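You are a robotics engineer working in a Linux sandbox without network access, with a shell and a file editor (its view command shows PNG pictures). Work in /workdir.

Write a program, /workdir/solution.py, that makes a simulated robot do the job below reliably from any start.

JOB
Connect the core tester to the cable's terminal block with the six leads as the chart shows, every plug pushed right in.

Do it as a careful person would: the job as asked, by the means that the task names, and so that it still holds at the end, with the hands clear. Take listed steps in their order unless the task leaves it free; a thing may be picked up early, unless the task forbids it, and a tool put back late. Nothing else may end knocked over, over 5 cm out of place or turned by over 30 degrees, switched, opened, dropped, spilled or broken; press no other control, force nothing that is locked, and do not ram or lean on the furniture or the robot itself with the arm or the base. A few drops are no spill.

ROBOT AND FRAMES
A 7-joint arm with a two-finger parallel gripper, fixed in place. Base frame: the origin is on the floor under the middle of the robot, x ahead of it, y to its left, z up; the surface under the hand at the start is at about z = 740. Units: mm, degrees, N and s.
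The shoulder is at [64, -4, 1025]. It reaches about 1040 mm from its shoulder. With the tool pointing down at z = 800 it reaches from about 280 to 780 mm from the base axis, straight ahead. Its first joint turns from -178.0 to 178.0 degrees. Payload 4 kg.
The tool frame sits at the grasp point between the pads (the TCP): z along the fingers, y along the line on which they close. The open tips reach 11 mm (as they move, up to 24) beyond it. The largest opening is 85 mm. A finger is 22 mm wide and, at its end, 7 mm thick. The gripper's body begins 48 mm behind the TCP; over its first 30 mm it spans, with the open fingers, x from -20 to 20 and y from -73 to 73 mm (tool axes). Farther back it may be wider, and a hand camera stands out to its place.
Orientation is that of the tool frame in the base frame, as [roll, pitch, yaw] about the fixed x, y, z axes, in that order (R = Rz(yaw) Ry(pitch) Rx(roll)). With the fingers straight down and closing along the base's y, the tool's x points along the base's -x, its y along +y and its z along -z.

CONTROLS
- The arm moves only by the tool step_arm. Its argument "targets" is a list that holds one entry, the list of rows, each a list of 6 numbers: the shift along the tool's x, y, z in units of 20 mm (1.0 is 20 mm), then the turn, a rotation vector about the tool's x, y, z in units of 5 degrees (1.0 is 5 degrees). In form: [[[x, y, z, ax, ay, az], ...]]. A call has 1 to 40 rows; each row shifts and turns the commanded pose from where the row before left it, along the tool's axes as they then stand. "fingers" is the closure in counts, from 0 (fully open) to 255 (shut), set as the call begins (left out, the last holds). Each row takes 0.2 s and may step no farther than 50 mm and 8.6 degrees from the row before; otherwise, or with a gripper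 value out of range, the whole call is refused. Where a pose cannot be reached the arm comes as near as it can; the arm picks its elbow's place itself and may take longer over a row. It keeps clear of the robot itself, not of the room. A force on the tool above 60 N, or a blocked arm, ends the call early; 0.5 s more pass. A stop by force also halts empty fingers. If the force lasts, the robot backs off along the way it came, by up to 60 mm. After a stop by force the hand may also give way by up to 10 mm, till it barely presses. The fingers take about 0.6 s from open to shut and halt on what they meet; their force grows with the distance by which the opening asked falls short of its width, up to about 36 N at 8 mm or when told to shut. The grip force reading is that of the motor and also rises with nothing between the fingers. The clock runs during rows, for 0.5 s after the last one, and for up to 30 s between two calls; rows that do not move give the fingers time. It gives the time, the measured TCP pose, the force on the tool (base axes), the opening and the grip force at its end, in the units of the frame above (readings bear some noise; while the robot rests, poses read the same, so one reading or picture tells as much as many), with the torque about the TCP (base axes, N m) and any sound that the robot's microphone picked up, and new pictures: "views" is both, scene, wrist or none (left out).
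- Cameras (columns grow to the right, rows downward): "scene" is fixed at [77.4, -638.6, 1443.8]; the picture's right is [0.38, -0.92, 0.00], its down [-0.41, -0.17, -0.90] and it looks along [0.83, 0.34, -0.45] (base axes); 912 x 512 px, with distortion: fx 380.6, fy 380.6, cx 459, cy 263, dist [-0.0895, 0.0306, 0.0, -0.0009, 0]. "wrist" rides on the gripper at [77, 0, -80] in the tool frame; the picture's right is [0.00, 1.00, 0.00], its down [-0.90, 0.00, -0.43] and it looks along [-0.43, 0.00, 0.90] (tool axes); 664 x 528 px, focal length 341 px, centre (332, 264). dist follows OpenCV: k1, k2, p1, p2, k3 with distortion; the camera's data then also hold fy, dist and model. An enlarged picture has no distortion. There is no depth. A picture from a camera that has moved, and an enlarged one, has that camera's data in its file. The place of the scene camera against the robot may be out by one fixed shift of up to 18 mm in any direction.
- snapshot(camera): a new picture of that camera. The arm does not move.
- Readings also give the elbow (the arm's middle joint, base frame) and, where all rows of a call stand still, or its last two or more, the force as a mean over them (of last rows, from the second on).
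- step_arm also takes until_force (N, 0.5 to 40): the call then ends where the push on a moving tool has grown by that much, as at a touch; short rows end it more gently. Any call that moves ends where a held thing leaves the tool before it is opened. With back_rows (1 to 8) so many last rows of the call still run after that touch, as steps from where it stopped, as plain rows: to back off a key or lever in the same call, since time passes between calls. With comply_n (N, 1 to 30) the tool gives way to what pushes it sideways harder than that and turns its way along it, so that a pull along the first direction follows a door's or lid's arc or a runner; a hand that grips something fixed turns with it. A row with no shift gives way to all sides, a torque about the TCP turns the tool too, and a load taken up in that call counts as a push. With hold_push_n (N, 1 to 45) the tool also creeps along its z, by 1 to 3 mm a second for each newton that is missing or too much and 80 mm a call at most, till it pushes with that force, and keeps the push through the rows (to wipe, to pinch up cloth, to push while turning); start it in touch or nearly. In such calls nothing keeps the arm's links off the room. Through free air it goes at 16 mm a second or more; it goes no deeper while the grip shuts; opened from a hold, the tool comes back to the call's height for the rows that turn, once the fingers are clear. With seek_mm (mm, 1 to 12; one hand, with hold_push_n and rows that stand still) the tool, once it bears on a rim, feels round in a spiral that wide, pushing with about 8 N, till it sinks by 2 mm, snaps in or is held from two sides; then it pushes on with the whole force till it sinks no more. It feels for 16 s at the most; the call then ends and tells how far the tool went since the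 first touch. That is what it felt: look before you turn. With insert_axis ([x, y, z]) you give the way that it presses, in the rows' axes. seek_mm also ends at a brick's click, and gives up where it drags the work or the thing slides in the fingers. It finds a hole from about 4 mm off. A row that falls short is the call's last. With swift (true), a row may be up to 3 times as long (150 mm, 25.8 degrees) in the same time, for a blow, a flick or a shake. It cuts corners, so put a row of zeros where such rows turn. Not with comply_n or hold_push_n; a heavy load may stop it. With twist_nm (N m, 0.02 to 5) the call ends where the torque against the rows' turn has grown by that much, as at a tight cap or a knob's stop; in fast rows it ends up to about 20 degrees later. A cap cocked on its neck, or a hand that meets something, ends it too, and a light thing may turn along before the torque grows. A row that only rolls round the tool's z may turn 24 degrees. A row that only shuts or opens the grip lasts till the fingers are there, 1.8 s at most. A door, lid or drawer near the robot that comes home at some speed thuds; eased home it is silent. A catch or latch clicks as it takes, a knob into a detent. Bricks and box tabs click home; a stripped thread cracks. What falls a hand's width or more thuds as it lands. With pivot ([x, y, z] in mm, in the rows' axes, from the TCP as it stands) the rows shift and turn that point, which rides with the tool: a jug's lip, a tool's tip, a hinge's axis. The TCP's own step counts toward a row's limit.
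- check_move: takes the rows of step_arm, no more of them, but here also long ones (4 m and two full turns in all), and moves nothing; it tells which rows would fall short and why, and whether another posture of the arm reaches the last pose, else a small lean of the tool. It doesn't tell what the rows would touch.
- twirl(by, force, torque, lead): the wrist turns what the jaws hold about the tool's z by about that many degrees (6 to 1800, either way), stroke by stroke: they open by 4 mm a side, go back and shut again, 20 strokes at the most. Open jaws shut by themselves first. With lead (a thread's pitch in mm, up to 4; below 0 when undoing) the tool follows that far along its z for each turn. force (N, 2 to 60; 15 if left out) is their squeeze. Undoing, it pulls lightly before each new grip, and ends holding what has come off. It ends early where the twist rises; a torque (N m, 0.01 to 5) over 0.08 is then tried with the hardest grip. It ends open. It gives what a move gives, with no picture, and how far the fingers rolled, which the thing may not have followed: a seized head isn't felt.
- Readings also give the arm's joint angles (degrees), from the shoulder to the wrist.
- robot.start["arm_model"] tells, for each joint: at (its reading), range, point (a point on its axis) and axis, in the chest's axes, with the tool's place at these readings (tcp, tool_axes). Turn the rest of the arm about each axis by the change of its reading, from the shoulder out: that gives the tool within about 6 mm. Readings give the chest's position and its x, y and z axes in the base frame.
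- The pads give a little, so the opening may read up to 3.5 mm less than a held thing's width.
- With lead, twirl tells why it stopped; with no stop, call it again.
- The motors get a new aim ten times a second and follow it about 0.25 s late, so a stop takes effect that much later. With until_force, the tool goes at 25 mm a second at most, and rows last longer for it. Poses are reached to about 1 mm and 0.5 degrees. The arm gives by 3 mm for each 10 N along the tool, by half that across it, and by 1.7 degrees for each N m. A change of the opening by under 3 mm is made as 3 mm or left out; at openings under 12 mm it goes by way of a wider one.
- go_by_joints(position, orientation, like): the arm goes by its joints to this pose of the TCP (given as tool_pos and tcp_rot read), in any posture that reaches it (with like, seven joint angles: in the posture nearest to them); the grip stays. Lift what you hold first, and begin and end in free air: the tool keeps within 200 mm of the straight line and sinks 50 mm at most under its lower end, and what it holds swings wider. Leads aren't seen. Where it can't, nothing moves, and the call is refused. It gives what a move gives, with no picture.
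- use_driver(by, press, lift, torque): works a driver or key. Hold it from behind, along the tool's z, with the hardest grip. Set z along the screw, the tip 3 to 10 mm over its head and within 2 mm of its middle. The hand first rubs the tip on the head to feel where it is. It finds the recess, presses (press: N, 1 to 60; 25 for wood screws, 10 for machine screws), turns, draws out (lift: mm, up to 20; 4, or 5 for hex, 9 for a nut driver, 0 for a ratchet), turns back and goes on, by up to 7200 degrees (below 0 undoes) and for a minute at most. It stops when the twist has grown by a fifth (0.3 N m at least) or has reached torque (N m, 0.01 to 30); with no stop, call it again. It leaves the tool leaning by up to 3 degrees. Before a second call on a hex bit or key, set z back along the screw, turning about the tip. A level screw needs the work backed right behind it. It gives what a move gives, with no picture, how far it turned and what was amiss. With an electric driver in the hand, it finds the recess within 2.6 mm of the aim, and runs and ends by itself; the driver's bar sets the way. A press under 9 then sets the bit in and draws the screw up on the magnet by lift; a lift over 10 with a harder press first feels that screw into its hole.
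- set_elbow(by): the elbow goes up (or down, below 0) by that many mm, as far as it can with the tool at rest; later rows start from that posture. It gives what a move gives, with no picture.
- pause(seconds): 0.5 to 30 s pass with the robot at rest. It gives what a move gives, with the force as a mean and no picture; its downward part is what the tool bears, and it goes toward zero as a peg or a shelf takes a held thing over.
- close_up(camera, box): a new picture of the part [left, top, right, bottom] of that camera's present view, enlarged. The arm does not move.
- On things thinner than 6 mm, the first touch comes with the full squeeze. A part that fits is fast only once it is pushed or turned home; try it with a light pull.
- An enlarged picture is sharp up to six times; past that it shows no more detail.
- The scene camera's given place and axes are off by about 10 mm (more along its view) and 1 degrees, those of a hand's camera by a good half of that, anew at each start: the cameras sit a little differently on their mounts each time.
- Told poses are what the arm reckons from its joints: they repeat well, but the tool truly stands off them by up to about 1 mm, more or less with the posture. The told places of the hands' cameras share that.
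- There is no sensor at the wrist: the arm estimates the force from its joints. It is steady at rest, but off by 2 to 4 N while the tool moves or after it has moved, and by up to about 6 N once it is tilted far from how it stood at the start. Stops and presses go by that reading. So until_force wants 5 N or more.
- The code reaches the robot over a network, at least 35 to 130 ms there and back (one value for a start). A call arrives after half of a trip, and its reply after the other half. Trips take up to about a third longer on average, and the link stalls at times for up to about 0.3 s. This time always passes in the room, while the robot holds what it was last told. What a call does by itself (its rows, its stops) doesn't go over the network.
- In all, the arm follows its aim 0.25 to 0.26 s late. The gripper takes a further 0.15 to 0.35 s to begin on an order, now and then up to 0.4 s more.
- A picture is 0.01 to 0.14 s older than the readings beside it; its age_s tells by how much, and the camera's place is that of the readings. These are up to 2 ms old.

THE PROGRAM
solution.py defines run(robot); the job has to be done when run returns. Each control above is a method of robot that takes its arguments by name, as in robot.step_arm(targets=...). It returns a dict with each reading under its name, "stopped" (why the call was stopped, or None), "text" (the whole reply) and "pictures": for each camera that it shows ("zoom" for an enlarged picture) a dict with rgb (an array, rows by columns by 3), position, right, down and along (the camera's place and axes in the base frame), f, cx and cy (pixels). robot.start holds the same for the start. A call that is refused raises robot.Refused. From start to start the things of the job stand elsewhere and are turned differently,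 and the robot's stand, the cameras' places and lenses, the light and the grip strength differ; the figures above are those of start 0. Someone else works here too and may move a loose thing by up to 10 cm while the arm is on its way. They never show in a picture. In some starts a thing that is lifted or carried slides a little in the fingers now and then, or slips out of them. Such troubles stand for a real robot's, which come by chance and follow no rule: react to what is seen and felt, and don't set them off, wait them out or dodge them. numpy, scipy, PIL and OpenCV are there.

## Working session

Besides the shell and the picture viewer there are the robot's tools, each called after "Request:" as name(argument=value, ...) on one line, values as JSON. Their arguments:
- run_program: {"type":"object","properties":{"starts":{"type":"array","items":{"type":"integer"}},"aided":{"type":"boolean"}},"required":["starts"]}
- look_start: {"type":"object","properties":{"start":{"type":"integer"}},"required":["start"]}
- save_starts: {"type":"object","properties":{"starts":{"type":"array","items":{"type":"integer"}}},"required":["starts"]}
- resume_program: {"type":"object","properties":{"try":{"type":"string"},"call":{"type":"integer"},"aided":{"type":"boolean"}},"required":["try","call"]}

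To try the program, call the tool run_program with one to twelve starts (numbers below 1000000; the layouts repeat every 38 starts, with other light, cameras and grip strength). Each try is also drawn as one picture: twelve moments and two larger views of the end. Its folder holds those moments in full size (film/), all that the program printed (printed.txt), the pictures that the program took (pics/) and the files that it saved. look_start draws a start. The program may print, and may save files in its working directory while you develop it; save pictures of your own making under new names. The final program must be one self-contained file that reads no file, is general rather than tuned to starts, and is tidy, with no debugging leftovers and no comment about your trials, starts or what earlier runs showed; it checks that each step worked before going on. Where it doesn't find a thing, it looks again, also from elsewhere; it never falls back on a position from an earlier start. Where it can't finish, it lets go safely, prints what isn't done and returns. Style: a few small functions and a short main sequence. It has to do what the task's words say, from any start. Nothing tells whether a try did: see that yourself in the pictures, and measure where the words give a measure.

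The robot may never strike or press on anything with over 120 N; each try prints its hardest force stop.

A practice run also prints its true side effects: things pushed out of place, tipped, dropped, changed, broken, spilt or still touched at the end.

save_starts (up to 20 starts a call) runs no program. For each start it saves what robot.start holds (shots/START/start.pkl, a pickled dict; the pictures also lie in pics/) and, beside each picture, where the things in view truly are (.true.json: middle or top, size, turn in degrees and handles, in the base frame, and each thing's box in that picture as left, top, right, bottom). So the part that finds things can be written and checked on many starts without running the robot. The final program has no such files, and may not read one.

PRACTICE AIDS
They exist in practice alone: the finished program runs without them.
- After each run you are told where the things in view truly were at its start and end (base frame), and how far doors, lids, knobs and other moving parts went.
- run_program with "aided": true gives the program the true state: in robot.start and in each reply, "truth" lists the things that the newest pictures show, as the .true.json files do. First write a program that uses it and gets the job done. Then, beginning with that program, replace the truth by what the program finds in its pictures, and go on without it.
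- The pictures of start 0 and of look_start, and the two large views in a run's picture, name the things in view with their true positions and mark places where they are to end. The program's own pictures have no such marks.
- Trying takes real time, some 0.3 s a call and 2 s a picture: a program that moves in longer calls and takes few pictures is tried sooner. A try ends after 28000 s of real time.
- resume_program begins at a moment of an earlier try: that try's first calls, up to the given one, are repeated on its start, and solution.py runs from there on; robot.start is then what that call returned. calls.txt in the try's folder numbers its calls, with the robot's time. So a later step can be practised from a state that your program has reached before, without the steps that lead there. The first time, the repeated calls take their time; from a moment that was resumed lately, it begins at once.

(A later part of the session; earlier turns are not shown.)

View /workdir/tmp/a.png

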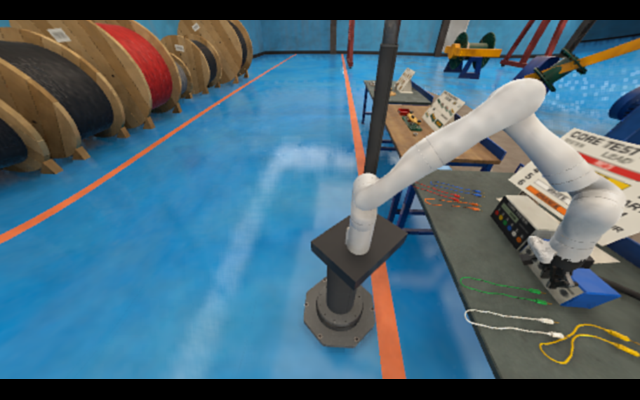

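```bash
cd /workdir; ls; ls parts runs; cat mk.sh; wc -l parts/*.py
```

```text
__pycache__
base.py
calib0.py
data.py
logs.py
meas.py
mk.sh
mos.py
parts
pics
runs
shots
sol.py
solution.py
start0
t1.py
t2.py
t_cal.py
t_cal2.py
t_col.py
t_det.py
t_det2.py
tmp
tools_m.py
parts:
dev.py
p1_base.py
p25_plugs.py
p2_boxes.py
p3_world.py
x_data.py

runs:
002_start1
004_start0
005_start0
006_start0
007_start0
007_start3
008_start39
008_start40
008_start42
008_start43
008_start44
008_start45
008_start46
008_start47
008_start48
008_start49
008_start50
008_start51
009_start52
009_start53
009_start54
009_start55
009_start56
009_start57
009_start58
009_start59
009_start60
009_start61
009_start62
009_start63
010_start64
010_start65
010_start66
010_start67
010_start68
010_start69
010_start70
010_start71
010_start72
010_start73
010_start74
010_start75
#!/bin/bash
cd /workdir; cat parts/p[0-9]*.py $1 parts/dev.py > solution.py; python3 -m py_compile solution.py
   31 parts/dev.py
  210 parts/p1_base.py
  144 parts/p25_plugs.py
  195 parts/p2_boxes.py
  123 parts/p3_world.py
   22 parts/x_data.py
  725 total
```

```bash
cd /workdir; cat parts/p1_base.py parts/dev.py
```

```text
"""Connect the core tester to the cable's terminal block with the six leads.

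Units are mm, degrees and N. The hand's attitude is a heading (the way a held plug
points, counted on through full turns of the wrist) and a tilt (fingers leaning forward).
"""
from dataclasses import dataclass, replace

import cv2
import numpy as np
from scipy.optimize import least_squares, minimize
from scipy.spatial.transform import Rotation

# The chart: lead colour -> (tester socket, terminal of the cable).
CHART = {"red": (1, "L2"), "yellow": (2, "L1"), "green": (3, "EARTH"),
         "blue": (4, "N"), "white": (5, "ARMOUR"), "orange": (6, "L3")}
TERMINALS = ["L1", "L2", "L3", "N", "EARTH", "ARMOUR"]
COLOURS = list(CHART)

BENCH = 740.0
SOCKET_Z, SOCKET_PITCH, RING_RADIUS = BENCH + 45, 33.0, 11.5
BOX_SPACING = 226.0
UP = np.array([0.0, 0.0, 1.0])

SHOULDER = np.array([60.0, 0.0, 1025.0])
UPPER_ARM, FOREARM, WRIST_TO_TCP = 421.0, 314.4, 309.5
CAMERA_IN_TOOL = np.array([77.0, 0.0, -80.0])


class GiveUp(Exception):
    """The job cannot go on."""


# ---------------------------------------------------------------- geometry

def ahead(heading):
    return np.array([np.cos(np.radians(heading)), np.sin(np.radians(heading)), 0.0])


def bearing(v):
    return float(np.degrees(np.arctan2(v[1], v[0])))


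def wrap(angle):
    return (angle + 180.0) % 360.0 - 180.0


def unit(v):
    return v / np.linalg.norm(v, axis=-1, keepdims=True)


def tool_axes(heading, tilt):
    s, c = np.sin(np.radians(tilt)), np.cos(np.radians(tilt))
    f = ahead(heading)
    return np.column_stack([-f * c - UP * s, ahead(heading + 90), f * s - UP * c])


@dataclass
class Pose:
    """A pose of the hand."""
    at: np.ndarray
    heading: float
    tilt: float

    @property
    def axes(self):
        return tool_axes(self.heading, self.tilt)

    def shifted(self, by):
        return replace(self, at=self.at + by)

    def towards(self, other, part):
        return Pose(self.at + (other.at - self.at) * part,
                    self.heading + (other.heading - self.heading) * part,
                    self.tilt + (other.tilt - self.tilt) * part)


def elbow_swing(pose):
    """How far the elbow must swing out to keep the wrist joints in range (inf: no reach)."""
    axes = pose.axes
    span = pose.at - WRIST_TO_TCP * axes[:, 2] - SHOULDER
    length = np.linalg.norm(span)
    if not 275 < length < UPPER_ARM + FOREARM - 12 or np.hypot(*span[:2]) < 170:
        return np.inf
    along = span / length
    side = unit(np.cross(UP, along))
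    swings = np.arange(-60.0, 61.0, 5.0)
    s, c = np.sin(np.radians(swings))[:, None], np.cos(np.radians(swings))[:, None]
    hinge = side * c + np.cross(along, side) * s
    foot = (length ** 2 + UPPER_ARM ** 2 - FOREARM ** 2) / (2 * length)
    fore = unit(span - along * foot - np.cross(along, hinge) * np.sqrt(UPPER_ARM ** 2 - foot ** 2))
    bend = unit(np.cross(fore, axes[:, 2]) + 1e-9 * hinge)
    fifth = np.degrees(np.arctan2((np.cross(bend, hinge) * fore).sum(1), (bend * hinge).sum(1)))
    seventh = np.degrees(np.arctan2(np.cross(bend, axes[:, 1]) @ axes[:, 2], -bend @ axes[:, 1]))
    nominal = 180 + pose.heading - (bearing(pose.at) + wrap(bearing(span) - bearing(pose.at)))
    roll = nominal + wrap(fifth + seventh - nominal)
    fifth = wrap(2 * fifth) / 2
    fits = (np.abs(roll - fifth) < 168) & (fore @ axes[:, 2] > -0.4)
    return np.abs(swings[fits]).min() if fits.any() else np.inf


# ---------------------------------------------------------------- hand and camera

class View:
    """A picture of the hand camera, with the mount's error taken out."""

    def __init__(self, picture, mount):
        self.picture, self.rgb = picture, picture["rgb"]
        self.f, self.centre = picture["f"], np.array([picture["cx"], picture["cy"]]) - 0.5
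        told = np.column_stack([picture[k] for k in ("right", "down", "along")])
        self.at = picture["position"] + told @ mount[:3]
        self.axes = told @ Rotation.from_rotvec(mount[3:6], degrees=True).as_matrix()

    def project(self, points):
        local = (points - self.at) @ self.axes
        return local[..., :2] / np.maximum(local[..., 2:], 1.0) * self.f + self.centre

    def rays(self, pixels):
        flat = (np.asarray(pixels, float) - self.centre) / self.f
        return np.concatenate([flat, np.ones_like(flat[..., :1])], -1) @ self.axes.T

    def on_plane(self, pixels, point, normal=UP):
        rays = self.rays(pixels)
        return self.at + rays * (((point - self.at) @ normal) / (rays @ normal))[..., None]

    def sample(self, points, image=None):
        """The picture's values at a grid of points in space."""
        pixels = self.project(points).astype(np.float32)
        return cv2.remap(self.rgb if image is None else image, pixels[..., 0], pixels[..., 1],
                         cv2.INTER_LINEAR)


class Hand:
    """Moves the arm to absolute poses and keeps track of the commanded one."""

    def __init__(self, robot):
        self.robot, self.reading = robot, robot.start
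        self.mount, self.opening = np.zeros(6), 85.0
        joints = self.reading["joint angles"]
        self.pose = Pose(self.at, bearing(self.at) + joints[4] + joints[6] - 180, 0.0)
        self.adopt_reading()

    @property
    def at(self):
        return np.array(self.reading["tool_pos"], float)

    @property
    def axes(self):
        return Rotation.from_euler("xyz", self.reading["tcp_rot"], degrees=True).as_matrix()

    @property
    def force(self):
        return np.array(self.reading.get("mean force", self.reading["ft_force"]), float)

    def adopt_reading(self):
        heading = self.pose.heading + wrap(bearing(self.axes[:, 1]) - 90 - self.pose.heading)
        tilt = np.degrees(np.arcsin(self.axes[:, 2] @ ahead(heading)))
        self.pose, self.aim = Pose(self.at, heading, tilt), self.axes

    def move(self, *poses, speed=150.0, opening=None, **guards):
        """Go through the poses in straight lines. False where a stop ended the move."""
        if opening is not None:
            self.opening = opening
        path = []
        for start, end in zip((self.pose,) + poses, poses):
            turn = np.hypot(end.heading - start.heading, end.tilt - start.tilt)
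            count = int(max(np.linalg.norm(end.at - start.at) / (0.2 * speed), turn / 7.0)) + 1
            path += [start.towards(end, k / count) for k in range(1, count + 1)]
        return self.follow(path + [path[-1]], **guards)

    def follow(self, path, **guards):
        fingers = int(np.clip(round((86.5 - self.opening) * 2.93), 0, 255)) if self.opening else 255
        for first in range(0, len(path), 40):
            rows, begin = [], self.pose
            for pose in path[first:first + 40]:
                turn = Rotation.from_matrix(self.aim.T @ pose.axes).as_rotvec(degrees=True)
                rows.append([*((pose.at - self.pose.at) @ self.aim / 20).tolist(), *(turn / 5).tolist()])
                self.pose, self.aim = pose, pose.axes
            self.reading = self.robot.step_arm(targets=[rows], fingers=fingers, **guards)
            if self.reading["stopped"] or "out of reach" in self.reading["text"]:
                self.pose = max([begin] + path[first:first + 40], key=self.likeness)
                self.adopt_reading()
                return False
        return True

    def likeness(self, pose):
        return -np.linalg.norm(pose.at - self.at) - 100 * np.linalg.norm(pose.axes - self.axes)

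    def reach(self, *poses, within=1.5, **options):
        """A move through free air that ends with the measured pose on the last one."""
        arrived = self.move(*poses, **options)
        for _ in range(3):
            turn = Rotation.from_matrix(self.axes.T @ poses[-1].axes).magnitude()
            if not arrived or (np.linalg.norm(self.at - poses[-1].at) < within and turn < 0.02):
                break
            self.adopt_reading()
            arrived = self.move(poses[-1], speed=50)
        return arrived

    def grip(self, opening):
        self.opening = opening
        self.follow([self.pose] * 4)
        return self.reading["grip_width"]

    def look(self, box=None):
        if box is None:
            return View(self.robot.snapshot(camera="wrist")["pictures"]["wrist"], self.mount)
        reply = self.robot.close_up(camera="wrist", box=[int(v) for v in box])
        return View(reply["pictures"]["zoom"], self.mount)




# ---- development wrapper
import pickle, time as _time
class _Spy:
    def __init__(s, robot):
        s._r=robot; s.start=robot.start; s.Refused=robot.Refused; s.log=[]; s.t0=_time.time(); s.rec('start',{},robot.start)
    def rec(s,name,kw,r):
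        d={k:v for k,v in r.items() if k!='pictures'}
        d['pictures']={c:{k:(v if k!='rgb' else cv2.imencode('.jpg',v,[1,97,cv2.IMWRITE_JPEG_SAMPLING_FACTOR,cv2.IMWRITE_JPEG_SAMPLING_FACTOR_444])[1]) for k,v in p.items()} for c,p in r.get('pictures',{}).items()}
        s.log.append((name,kw,d))
        if name=='step_arm':
            odd=[f'{k}: {v}'[:110] for k,v in r.items() if k not in ('stopped','text','time_s','tool_pos','tcp_rot','ft_force','torque','grip_width','grasp_force','joint angles','elbow','chest position','chest axes','truth','pictures','mean force') and 'joints allow' not in k]
            trace(f"      #{len(s.log)-1} t{r['time_s']} n{len(kw['targets'][0])}",r['tool_pos'],r['tcp_rot'],'F',r['ft_force'],'w',r['grip_width'],'J',[round(j) for j in r['joint angles']],*odd)
    def __getattr__(s,name):
        f=getattr(s._r,name)
        def g(**kw):
            r=f(**kw); s.rec(name,kw,r); return r
        return g
NOTES=[]
_TRACE=open('trace.txt','w') if __name__!='sol' else None
def trace(*a):
    if _TRACE: print(*a,file=_TRACE,flush=True)
def note(tag,**kw): NOTES.append((len(SPY.log)-1,tag,kw))
_run=run
def run(robot):
    global SPY
    SPY=_Spy(robot)
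    try: _run(SPY)
    finally:
        pickle.dump((SPY.log,NOTES),open('log.pkl','wb')); print('real',round(_time.time()-SPY.t0))
```

```bash
cd /workdir; cat parts/p2_boxes.py
```

```text
# ---------------------------------------------------------------- colours

HUES = {"red": (-25, 11), "orange": (11, 34), "yellow": (34, 80), "green": (100, 170), "blue": (198, 245)}


def colour_masks(rgb, grey):
    """A mask for each lead colour and one for gold; grey is the colour of the bench."""
    hue, sat, val = cv2.split(cv2.cvtColor(np.float32(rgb / grey), cv2.COLOR_RGB2HSV))
    vivid = (sat * val > 0.42) & (sat > 0.24)
    masks = {name: vivid & ((hue - low) % 360 < high - low) for name, (low, high) in HUES.items()}
    masks["white"] = ~vivid & (val * (1 - sat) > min(1.55, 225 / grey.max()))
    masks["gold"] = (sat * val > 0.2) & (val > 1.2) & (hue > 30) & (hue < 80)
    return masks


def edge_field(image, blur, floor):
    """Each pixel's edge strength (0 to 1) and direction, as the cosine and sine of twice its angle."""
    smooth = cv2.GaussianBlur(np.float32(image), (0, 0), blur)
    gx, gy = (cv2.Sobel(smooth, -1, *d, scale=blur / 3.2) for d in ((1, 0), (0, 1)))
    xx, yy, xy = (gx * gx).sum(2), (gy * gy).sum(2), (gx * gy).sum(2)
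    return np.dstack([xx - yy, 2 * xy]) / (xx + yy + floor ** 2)[..., None]


# ---------------------------------------------------------------- tester and terminal block

@dataclass
class Panel:
    """The front of a box: the middle of its row of sockets and the way plugs go in."""
    at: np.ndarray
    heading: float

    def point(self, forward=0.0, left=0.0, up=0.0):
        return (self.at + np.multiply.outer(forward, ahead(self.heading))
                + np.multiply.outer(left, ahead(self.heading + 90)) + np.multiply.outer(up, UP))

    def local(self, points):
        return (points - self.at) @ np.column_stack([ahead(self.heading), ahead(self.heading + 90), UP])

    def socket(self, index):
        return self.point(left=(2.5 - index) * SOCKET_PITCH)


def spot_tester(view):
    """The tester's panel from its row of coloured rings, or None."""
    masks = colour_masks(view.rgb, np.full(3, 110.0))
    spots = {}
    for name in HUES:
        _, _, stats, centres = cv2.connectedComponentsWithStats(np.uint8(masks[name]))
        small = (stats[:, 4] > 25) & (stats[:, 2:4].max(1) < 60) & (view.rays(centres)[:, 2] < -0.2)
        spots[COLOURS.index(name)] = view.on_plane(centres[small], UP * SOCKET_Z)
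    best, best_score = None, 3.0
    for left, right in ((0, 3), (1, 5), (0, 5), (1, 3), (0, 2), (2, 5)):
        for a in spots[left]:
            for b in spots[right]:
                step = (b - a) / (right - left)
                if abs(np.linalg.norm(step) - SOCKET_PITCH) > 3:
                    continue
                panel = Panel(a + step * (2.5 - left), bearing(step) + 90)
                misses = [np.linalg.norm(seen - panel.socket(k), axis=1).min(initial=99) for k, seen in spots.items()]
                below = view.sample(panel.point(left=np.linspace(-80, 80, 17)[None], up=-24.0))
                score = np.clip(1.1 - (np.array(misses) / 8) ** 2, 0, None).sum()
                if score > best_score and np.median(below) < 110 and panel.local(view.at)[0] < -50:
                    best, best_score = panel, score
    return best


def ring_scores(view, panel, half_width, half_height, step):
    """How well a socket's ring fits, on a grid over the panel's plane."""
    margin = 14
    across = np.arange(-half_width - margin, half_width + margin + step / 2, step)
    down = np.arange(-half_height - margin, half_height + margin + step / 2, step)
    field = edge_field(view.sample(panel.point(left=-across[None], up=-down[:, None])), 0.5 / step + 0.5, 25)
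    x, y = np.meshgrid(*[np.arange(-margin, margin + step / 2, step)] * 2)
    weight = np.exp(-0.5 * ((np.hypot(x, y) - RING_RADIUS) / max(0.4, 0.7 * step)) ** 2)
    angle = 2 * np.arctan2(y, x)
    ring = np.dstack([weight * np.cos(angle), weight * np.sin(angle)]) / weight.sum()
    return cv2.matchTemplate(field, np.float32(ring), cv2.TM_CCORR)


def spot_row(view, guess):
    """How well six rings fit the picture near the guess, and the panel where they fit best."""
    best, pitch, within = (0.0, guess), int(SOCKET_PITCH), 14
    for forward in range(-18, 19, 6):
        for turn in (-3, 0, 3):
            panel = Panel(guess.point(forward), guess.heading + turn)
            scores = ring_scores(view, panel, within + 2.5 * pitch, 40, 1.0)
            rings = np.stack([scores[:, k * pitch:k * pitch + 2 * within + 1] for k in range(6)])
            total = np.sqrt(np.clip(rings, 0, None)).mean(0) ** 2
            row, column = np.unravel_index(total.argmax(), total.shape)
            if total.max() > best[0]:
                pixel = view.project(panel.point(left=within - column, up=40 - row))
                best = (total.max(), Panel(view.on_plane(pixel, panel.at), panel.heading))
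    return best


def sight_ring(view, panel, index, within=7):
    """The pixel of a socket's middle, or None where its ring does not show whole."""
    centre = Panel(panel.socket(index), panel.heading)
    scores = ring_scores(view, centre, within, within, 0.25)
    fine = cv2.resize(scores, None, fx=5, fy=5, interpolation=cv2.INTER_CUBIC)
    down, right = (np.array(np.unravel_index(fine.argmax(), fine.shape)) - 2) / 20 - within
    return view.project(centre.point(left=-right, up=-down)) if scores.max() > 0.5 else None


def finger_seam(view, at, axes):
    """A pixel on the dark seam between the shut fingers."""
    across, along = np.meshgrid(np.arange(-150, 151) / 10, np.arange(-4.0, 19.0))
    profile = view.sample(at + np.dstack([np.full_like(across, 11), across, along]) @ axes.T).mean((0, 2))
    offsets = np.arange(-50, 51) / 10
    seam, flanks = np.exp(-(offsets / 1.0) ** 2), np.exp(-((np.abs(offsets) - 3) / 1.2) ** 2)
    shift = np.correlate(np.log(profile + 5), flanks / flanks.sum() - seam / seam.sum()).argmax() / 10 - 10
    return view.project(at + axes @ [11, shift, 7])


def adjust(mount, panels, sightings, seams):
    """Fit the camera's mount and both panels to the sightings of sockets and of the fingers' seam."""
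    def unpack(x):
        return x[:6], [Panel(np.array([*x[k:k + 2], SOCKET_Z]), x[k + 2]) for k in (6, 9)]

    def misfit(x):
        mount, panels = unpack(x)
        errors = [mount[:3] / 4, mount[3:] / 0.5]
        for picture, which, index, pixel in sightings:
            view, socket = View(picture, mount), panels[which].socket(index)
            errors.append((view.project(socket) - pixel) / view.f * np.linalg.norm(socket - view.at) / 0.6)
        for picture, pixel, at, axes in seams:
            seam = View(picture, mount).on_plane(pixel, at + 11 * axes[:, 0], axes[:, 0])
            errors.append([(seam - at) @ axes[:, 1] / 0.15])
        return np.concatenate(errors)

    start = np.concatenate([mount] + [[*p.at[:2], p.heading] for p in panels])
    fit = least_squares(misfit, start, loss="soft_l1")
    return *unpack(fit.x), 0.6 * float(np.median(np.abs(fit.fun[6:])))


def easiest(hand, pose, limit=35.0):
    """The pose in that turn of the wrist which suits it best, or None where none reaches."""
    turns = [replace(pose, heading=hand.pose.heading + wrap(pose.heading - hand.pose.heading) + k)
             for k in (0, -360, 360)]
    return next((p for p in turns if elbow_swing(p) <= limit), None)


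def search_tester(hand):
    """Sweep the camera over the bench till the tester shows."""
    start = bearing(hand.at)
    side = -25 if hand.pose.heading < start - 1 and elbow_swing(Pose(hand.at, start - 25, 0)) < 30 else -335
    for radius, height in ((430, 1030), (340, 1080)):
        for azimuth in sorted(range(-100, 126, 25), key=lambda a: abs(a - 35) + abs(a - start) / 3):
            here = bearing(hand.at)
            arc = np.linspace(here, azimuth, int(abs(azimuth - here) / 30) + 2)[1:]
            hand.reach(*[Pose(ahead(a) * radius + UP * height, a + side, 15.0) for a in arc], speed=200)
            tester = spot_tester(hand.look())
            if tester:
                return tester
    raise GiveUp("the tester was not found")


def find_panels(hand):
    """Find the tester and the block beside it, and calibrate the hand camera on their sockets."""
    hand.grip(85.0)
    tester = search_tester(hand)
    for back, left in ((150, -113), (130, -200), (190, -150)):
        pose = easiest(hand, Pose(tester.point(-back, left, 170), tester.heading, 30.0), 60)
        if pose and hand.reach(pose):
            view = hand.look()
            fit, tester = spot_row(view, tester)
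            block_fit, block = spot_row(view, Panel(tester.point(left=-BOX_SPACING), tester.heading))
            panels = min(fit, block_fit) > 0.3 and calibrate(hand, [tester, block])
            if panels:
                return panels
    raise GiveUp("the sockets of the tester and the block could not be measured")


def calibrate(hand, panels):
    """Look at the sockets from several sides; the panels as measured, or None."""
    pictures = []
    for which, back, up, turn, tilt in ((1, 110, 150, 0, 20), (1, 40, 150, 30, 0), (1, 60, 100, 0, 20),
                                        (0, 60, 100, 0, 20), (0, 50, 170, -30, 0), (0, 130, 110, 0, 40)):
        middle, heading = panels[which].at, hand.pose.heading + wrap(panels[which].heading - hand.pose.heading)
        poses = [Pose(middle - back * ahead(h) + up * UP, h, tilt) for h in (heading + turn, heading - turn)]
        hand.reach(poses[0] if elbow_swing(poses[0]) <= 45 else poses[1])
        pictures.append(hand.look().picture)
    hand.reach(replace(hand.pose.shifted(40 * UP - 40 * ahead(hand.pose.heading)), tilt=0.0))
    hand.grip(0.0)
    shut, at, axes, seams = hand.look().picture, hand.at, hand.axes, []
    hand.grip(85.0)
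    for within in (13, 5):
        sightings = [(picture, w, k, pixel) for picture in pictures for w in (0, 1) for k in range(6)
                     if (pixel := sight_ring(View(picture, hand.mount), panels[w], k, within)) is not None]
        hand.mount, panels, error = adjust(hand.mount, panels, sightings, seams)
        seams = [(shut, finger_seam(View(shut, hand.mount), at, axes), at, axes)]
    trace("calibrated", len(sightings), round(error, 2), hand.mount.round(2), panels)
    return panels if error < 1.0 and len({s[1:3] for s in sightings}) >= 10 else None
```

```bash
cd /workdir; cat parts/p25_plugs.py parts/p3_world.py parts/x_data.py
```

```text
# ---------------------------------------------------------------- plugs

def prism(sides, *rings):
    turn = np.arange(sides) * 2 * np.pi / sides
    return np.array([[along, radius * np.cos(a), radius * np.sin(a)] for along, radius in rings for a in turn])


# Sleeve, body and pin of a plug, along its axis from its middle.
PIN_TIP, BODY_FRONT, SHOULDER_AT, SLEEVE_END, PLUG_RADIUS = 28.0, 10.0, -18.0, -28.0, 7.0
PLUG_PARTS = (prism(10, (SLEEVE_END, 2.7), (SHOULDER_AT, 4.2)),
              prism(8, (SHOULDER_AT, 6.3), (SHOULDER_AT + 0.7, PLUG_RADIUS), (BODY_FRONT, PLUG_RADIUS)),
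              prism(12, (BODY_FRONT, 2.0), (PIN_TIP, 2.0)))
LYING_Z = BENCH + 6.8


@dataclass(eq=False)
class Plug:
    colour: str
    at: np.ndarray
    heading: float
    pitch: float = 0.0
    roll: float = 0.0
    fit: float = 0.0

    @property
    def axes(self):
        return Rotation.from_euler("xyz", [self.roll, -self.pitch, self.heading], degrees=True).as_matrix()

    def point(self, along):
        return self.at + along * self.axes[:, 0]

    def moved(self, by):
        """Shifted forward, left and up, and turned in heading, pitch and roll."""
        at = self.at + by[0] * ahead(self.heading) + by[1] * ahead(self.heading + 90) + by[2] * UP
        return replace(self, at=at, heading=self.heading + by[3], pitch=self.pitch + by[4], roll=self.roll + by[5])


def outline(view, plug):
    """Points of the plug on its outline in the picture, and the outline's normals there."""
    hulls, points, normals = [], [], []
    for corners in PLUG_PARTS:
        pixels = np.float32(view.project(plug.at + corners @ plug.axes.T))
        order = cv2.convexHull(pixels, returnPoints=False).ravel()
        hulls.append((corners[order], pixels[order]))
    spacing = 1.2 * view.f / np.linalg.norm(plug.at - view.at)
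    for corners, pixels in hulls:
        for a, b, p, q in zip(corners, np.roll(corners, 1, 0), pixels, np.roll(pixels, 1, 0)):
            count = int(np.linalg.norm(q - p) / spacing + 0.7) if max(a[0], b[0]) > SLEEVE_END else 0
            for part in (np.arange(count) + 0.5) / max(count, 1):
                pixel = tuple(map(float, p + (q - p) * part))
                if all(other is pixels or cv2.pointPolygonTest(other, pixel, True) < -spacing / 3 for _, other in hulls):
                    points.append(a + (b - a) * part)
                    normals.append(unit(q - p)[::-1] * [1, -1])
    return np.array(points).reshape(-1, 3), np.array(normals).reshape(-1, 2)


def shading_free(rgb):
    """The picture in channels where changes of colour count for more than changes of shade."""
    logs = np.log(cv2.GaussianBlur(np.float32(rgb), (0, 0), 0.8) + 25)
    return logs - 0.7 * logs.mean(2, keepdims=True)


def fit_plug(view, image, guess, slack, reaches=(2.0, 1.2, 0.7, 0.5)):
    """Move the guess, within about the slack of each of its six ways, till its outline lies on edges."""
    change, scale = np.zeros(6), view.f / np.linalg.norm(guess.at - view.at)

    def pixels(by):
        plug = guess.moved(by)
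        return view.project(plug.at + points @ plug.axes.T)

    for reach in reaches:
        points, normals = outline(view, guess.moved(change))
        if len(points) < 12:
            return replace(guess, fit=0.0)
        steps = np.linspace(-1, 1, 25) * max(reach * scale, 2.0)
        here = pixels(change)
        line = np.float32(here[:, None] + normals[:, None] * steps[:, None])
        profile = cv2.remap(image, line[..., 0], line[..., 1], cv2.INTER_CUBIC, borderMode=cv2.BORDER_REPLICATE)
        slope = np.linalg.norm(np.gradient(profile, steps, axis=1), axis=2)
        peak = (slope * np.exp(-0.8 * np.linspace(-1, 1, 25) ** 2)).argmax(1)
        near = np.exp(-0.5 * ((steps - steps[peak, None]) / 1.2) ** 2) * slope ** 2 + 1e-12
        miss = (near * steps).sum(1) / near.sum(1) / scale
        weight = np.minimum(slope.max(1) / 0.04, 1.0) ** 2
        moves = np.stack([((pixels(change + 0.1 * way) - here) * normals).sum(1) for way in np.eye(6)], 1) / (0.1 * scale)
        step = np.zeros(6)
        for _ in range(5):
            trust = weight / (1 + ((miss - moves @ step) / (0.3 * reach + 0.6 / scale)) ** 2)
            stiff = (moves.T * trust) / 0.3 ** 2
            step = np.linalg.solve(stiff @ moves + np.diag(1 / np.square(slack)), stiff @ miss - change / np.square(slack))
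        change = change + step
    return replace(guess.moved(change), fit=float(trust.mean()))


# Probes on a plug as seen from any side: along, across, and what it counts to find its colour there.
PROBES = np.array([(s, t, 1.0) for s in (-15, -10, -4, 2, 7) for t in (-4.5, 0, 4.5)]
                  + [(-22, 0, 1.0), (-26, 0, 1.5), (-32, 0, 1.5), (-37, 0, 1.0), (34, 0, -1.0), (38, 0, -1.0)]
                  + [(s, t, -1.0) for s in (-28, -24, 17, 21, 26) for t in (-6.5, 6.5)]
                  + [(s, t, -0.5) for s in (-14, -4, 6) for t in (-10, 10)])
PIN_PROBES = np.array([(s, 0, 1.5) for s in (18, 22, 25)])


def plug_scores(view, masks, colour, middles, headings):
    """How much each place and heading looks like a plug of that colour, 1 at the most."""
    along = np.array([ahead(h) for h in headings])[None, :, None]
    across = unit(np.cross(along, (middles - view.at)[:, None, None]))
    total = 0.0
    for probes, mask in ((PROBES, masks[colour]), (PIN_PROBES, masks["gold"])):
        points = middles[:, None, None] + along * probes[:, :1] + across * probes[:, 1:2]
        found = view.sample(points.reshape(len(middles), -1, 3), mask).reshape(points.shape[:3])
        total = total + found @ probes[:, 2]
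    return total / (PROBES[:, 2].clip(0).sum() + PIN_PROBES[:, 2].sum())


def lying_plugs(view, masks, seen):
    """The plugs that lie on the bench where the picture shows it."""
    image, plugs, headings = shading_free(view.rgb), [], np.arange(0.0, 360.0, 10.0)
    soft = {name: cv2.GaussianBlur(np.float32(mask), (0, 0), 0.7) for name, mask in masks.items()}
    soft["yellow"] = np.maximum(soft["yellow"], soft["gold"] - soft["orange"])

    def fitted(guess):
        plug = fit_plug(view, image, guess, [3, 3, 0.4, 10, 1, 5])
        return replace(plug, fit=plug.fit * plug_scores(view, soft, plug.colour, plug.at[None], [plug.heading])[0, 0])

    for colour in COLOURS:
        depth = cv2.distanceTransform(np.uint8(soft[colour] > 0.4), cv2.DIST_L2, 5)
        rows, columns = np.nonzero((depth > 2) & seen)
        middles = view.on_plane(np.column_stack([columns, rows]), LYING_Z * UP)
        middles = middles[depth[rows, columns] * np.linalg.norm(middles - view.at, axis=1) / view.f > 4.0]
        middles = middles[np.unique(np.round(middles / 1.5), axis=0, return_index=True)[1]][:3000]
        scores = plug_scores(view, soft, colour, middles, headings) if len(middles) else np.zeros((1, 1))
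        while scores.max() > 0.62:
            place, turn = np.unravel_index(scores.argmax(), scores.shape)
            guess = Plug(colour, middles[place], headings[turn])
            plugs += [fitted(guess), fitted(guess.moved([-8, 0, 0, 180, 0, 0]))]
            offset = (middles - guess.at) @ guess.axes
            scores[(np.abs(offset[:, 0] + 4) < 24) & (np.abs(offset[:, 1]) < 10)] = 0
    return distinct(sorted((p for p in plugs if p.fit > 0.5), key=lambda p: -p.fit))


def distinct(plugs):
    """Of plugs in the same place, only the first."""
    return [p for k, p in enumerate(plugs) if all(np.linalg.norm(p.point(-4) - q.point(-4)) > 11 for q in plugs[:k])]


# ---------------------------------------------------------------- room for the hand

def finger_reach(opening):
    """How far the fingertips stand beyond the TCP."""
    return 24.0 - 13.0 * (opening / 85.0) ** 2.2


def hand_balls(opening):
    """The hand as balls in the tool frame, a row of x, y, z and radius for each."""
    half, tip = opening / 2, finger_reach(opening)
    knuckle = 58 + opening / 9
    half_hand = [(x, half + 3.7, tip - back, 3.7) for x in (-7.5, 0, 7.5) for back in (3.7, 10)]
    half_hand += [(x, half + 7, tip - back, 7) for x in (-4, 4) for back in (17, 26, 35)]
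    half_hand += [(x, half + 9 - (half - 4) * s, tip - 47 - 52 * s, 8) for x in (-12, 12) for s in (0, 0.3, 0.6)]
    half_hand += [(0, (half + 26) * (1 - s) + knuckle * s, (tip - 52) * (1 - s) - 66 * s, 10) for s in (0, 0.33, 0.66, 1)]
    half_hand += [(0, 22, -68, 21), (0, 42, -72, 14)]
    balls = half_hand + [(x, -y, z, r) for x, y, z, r in half_hand]
    balls += [(0, 0, -68, 21), (0, 0, -112, 40), (84, 0, -95, 32), (55, 0, -165, 48)]
    return np.array(balls + [(0, 0, -z, 48) for z in (150, 200, 250, 310)])


class Bench:
    """The bench in the frame of the two boxes: what stands on it and where the hand fits."""
    FRONT, BACK, SIDE = -310.0, 390.0, 640.0
    COIL, COIL_RADIUS, COIL_HEIGHT = np.array([245.0, -310.0]), 128.0, 85.0
    # Tester, block, cable tail, chart foot, chart (twice) and back rim, as low and high corners.
    SOLIDS = np.array([[[0, 5, -9], [115, 221, 136]], [[0, -221, -9], [92, -5, 101]],
                       [[90, -230, -9], [260, -90, 70]], [[125, -50, -9], [390, 400, 12]],
                       [[135, -70, 0], [390, 440, 260]], [[190, -70, 0], [390, 450, 420]],
                       [[385, -650, -9], [420, 650, 90]]], float)

    def __init__(self, tester, block):
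        self.panels = tester, block
        self.frame = Panel((tester.at + block.at) / 2 - (SOCKET_Z - BENCH) * UP,
                           bearing(tester.at - block.at) - 90)
        self.plugged = {}

    def socket(self, colour, end):
        """The socket for a lead's end (0 at the tester, 1 at the block), as a panel of its own."""
        number, terminal = CHART[colour]
        panel = self.panels[end]
        return Panel(panel.socket(TERMINALS.index(terminal) if end else number - 1), panel.heading)

    def distance(self, points, with_plugs=True):
        """How far points are from everything that stands on the bench."""
        local = self.frame.local(points)
        solids = list(self.SOLIDS)
        for colour, end in self.plugged if with_plugs else ():
            middle = self.frame.local(self.socket(colour, end).at)
            solids.append([middle + [-40, -7, -7], middle + [0, 7, 7]])
        low, high = np.moveaxis(np.array(solids), 1, 0)
        beyond = np.maximum(low - local[..., None, :], local[..., None, :] - high)
        to_solids = np.linalg.norm(np.maximum(beyond, 0), axis=-1) + np.minimum(beyond.max(-1), 0)
        to_coil = np.maximum(np.linalg.norm(local[..., :2] - self.COIL, axis=-1) - self.COIL_RADIUS,
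                             local[..., 2] - self.COIL_HEIGHT)
        return np.minimum(to_solids.min(-1), to_coil)

    def clearance(self, pose, opening):
        balls = hand_balls(opening)
        centres = pose.at + balls[:, :3] @ pose.axes.T
        camera_gap = (centres[:, 2] - balls[:, 3])[balls[:, 3] > 30].min() - BENCH
        return min((self.distance(centres) - balls[:, 3]).min(), camera_gap)

    def in_sight(self, points, eye):
        parts = np.linspace(0.02, 1, 40) ** 2
        return self.distance(points[..., None, :] + (eye - points)[..., None, :] * parts[:, None], False).min(-1) > 0


def route_is_free(bench, poses, opening, margin):
    for start, end in zip(poses, poses[1:]):
        count = int(max(np.linalg.norm(end.at - start.at) / 20, abs(end.heading - start.heading) / 12)) + 1
        for pose in (start.towards(end, k / count) for k in range(1, count + 1)):
            if elbow_swing(pose) > 50 or bench.clearance(pose, opening) < margin:
                return False
    return True


def travel(hand, bench, goal, opening):
    """Take the empty hand to a pose, by the first of a few routes that is free."""
    def raised(pose, height):
        return pose.shifted(UP * max(height - pose.at[2], 0))

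    def hub(pose):
        local = bench.frame.local(pose.at)
        at = bench.frame.point(min(local[0], -130), local[1])
        return Pose(ahead(bearing(at)) * np.clip(np.hypot(*at[:2]), 430, 520) + UP * 960, pose.heading, 10.0)

    start = hand.pose
    lift, over = raised(start, BENCH + 130), raised(goal, BENCH + 130)
    turned = [replace(hub(start), heading=h) for h in (start.heading, bearing(hub(start).at) - 180)]
    routes = ([lift, over], [lift, raised(start, 950), raised(goal, 950)], [lift, hub(start), hub(goal), over],
              [lift, *turned, replace(hub(goal), heading=bearing(hub(goal).at) - 180), hub(goal), over])
    widest = max(opening, hand.opening)
    route = next((r for r in routes if route_is_free(bench, r, widest, 12)), routes[-1])
    if lift.at[2] > start.at[2] + 1:
        hand.move(lift)
    return hand.reach(*route[1:], goal, speed=200, opening=opening)


def viewpoint(hand, bench, target, distances, shun=None):
    """A pose from which the camera has the target in the free upper part of its picture."""
    options = []
    for turn in range(-120, 121, 15):
        for tilt in (0.0, 10.0, 20.0, 32.0):
            for distance in distances:
                heading = bench.frame.heading + turn
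                axes = tool_axes(heading, tilt)
                eye = target - distance * axes @ [-0.26, 0, 0.966]
                cost = abs(turn) / 60 + tilt / 12 + distances.index(distance)
                if shun is not None:
                    cost += 5 * np.exp(-np.linalg.norm(eye - shun, axis=-1) / (0.3 * distance)).sum()
                options.append((cost, eye, Pose(eye - axes @ CAMERA_IN_TOOL, heading, tilt)))
    best, best_cost = None, np.inf
    around = target + 30 * np.array([[0, 0, 0], [1, 0, 0], [-1, 0, 0], [0, 1, 0], [0, -1, 0]])
    around = around[bench.distance(around, False) > 6]
    for cost, eye, pose in sorted(options, key=lambda option: option[0]):
        if cost < best_cost and bench.clearance(pose, 40) > 20 and (pose := easiest(hand, pose, 25)):
            cost += abs(pose.heading - hand.pose.heading) / 120 + 10 * (~bench.in_sight(around, eye)).sum() / max(len(around), 1)
            if cost < best_cost:
                best, best_cost = pose, cost
    return best


def run(robot):
    hand=Hand(robot)
    bench=Bench(*find_panels(hand))
    note('bench',mount=hand.mount,panels=[(p.at,p.heading) for p in bench.panels])
    spots=[(-170,330),(0,400),(20,270),(-150,0),(-170,-330),(0,-400),(20,-270)]
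    if hand.pose.heading<-180: spots=spots[::-1]
    T={}
    for u,v in spots:
        pose=viewpoint(hand,bench,bench.frame.point(u,v),[340,280,220])
        trace('view',u,v,pose)
        if pose is None: continue
        travel(hand,bench,pose,40); hand.look(); note('survey',u=u,v=v)
        for t in SPY.log[-1][2].get('truth',[]):
            if 'plug' in t['name']: T[tuple(t['centre'])]=t
    rng=np.random.default_rng(int(hand.at[0]*10))
    n=0; done=set()
    for t in rng.permutation(list(T.values())):
        if t['name'] in done or n>=4: continue
        pose=easiest(hand,Pose(np.array(t['centre'])-12*ahead(t['yaw']+90)+UP*85,t['yaw']+90,18.),20)
        if pose is None or bench.clearance(pose,30)<15 or abs(pose.heading-hand.pose.heading)>150: continue
        n+=1; done.add(t['name'])
        travel(hand,bench,pose,30); hand.look([207,130,457,330]); note('close',t=t)
```

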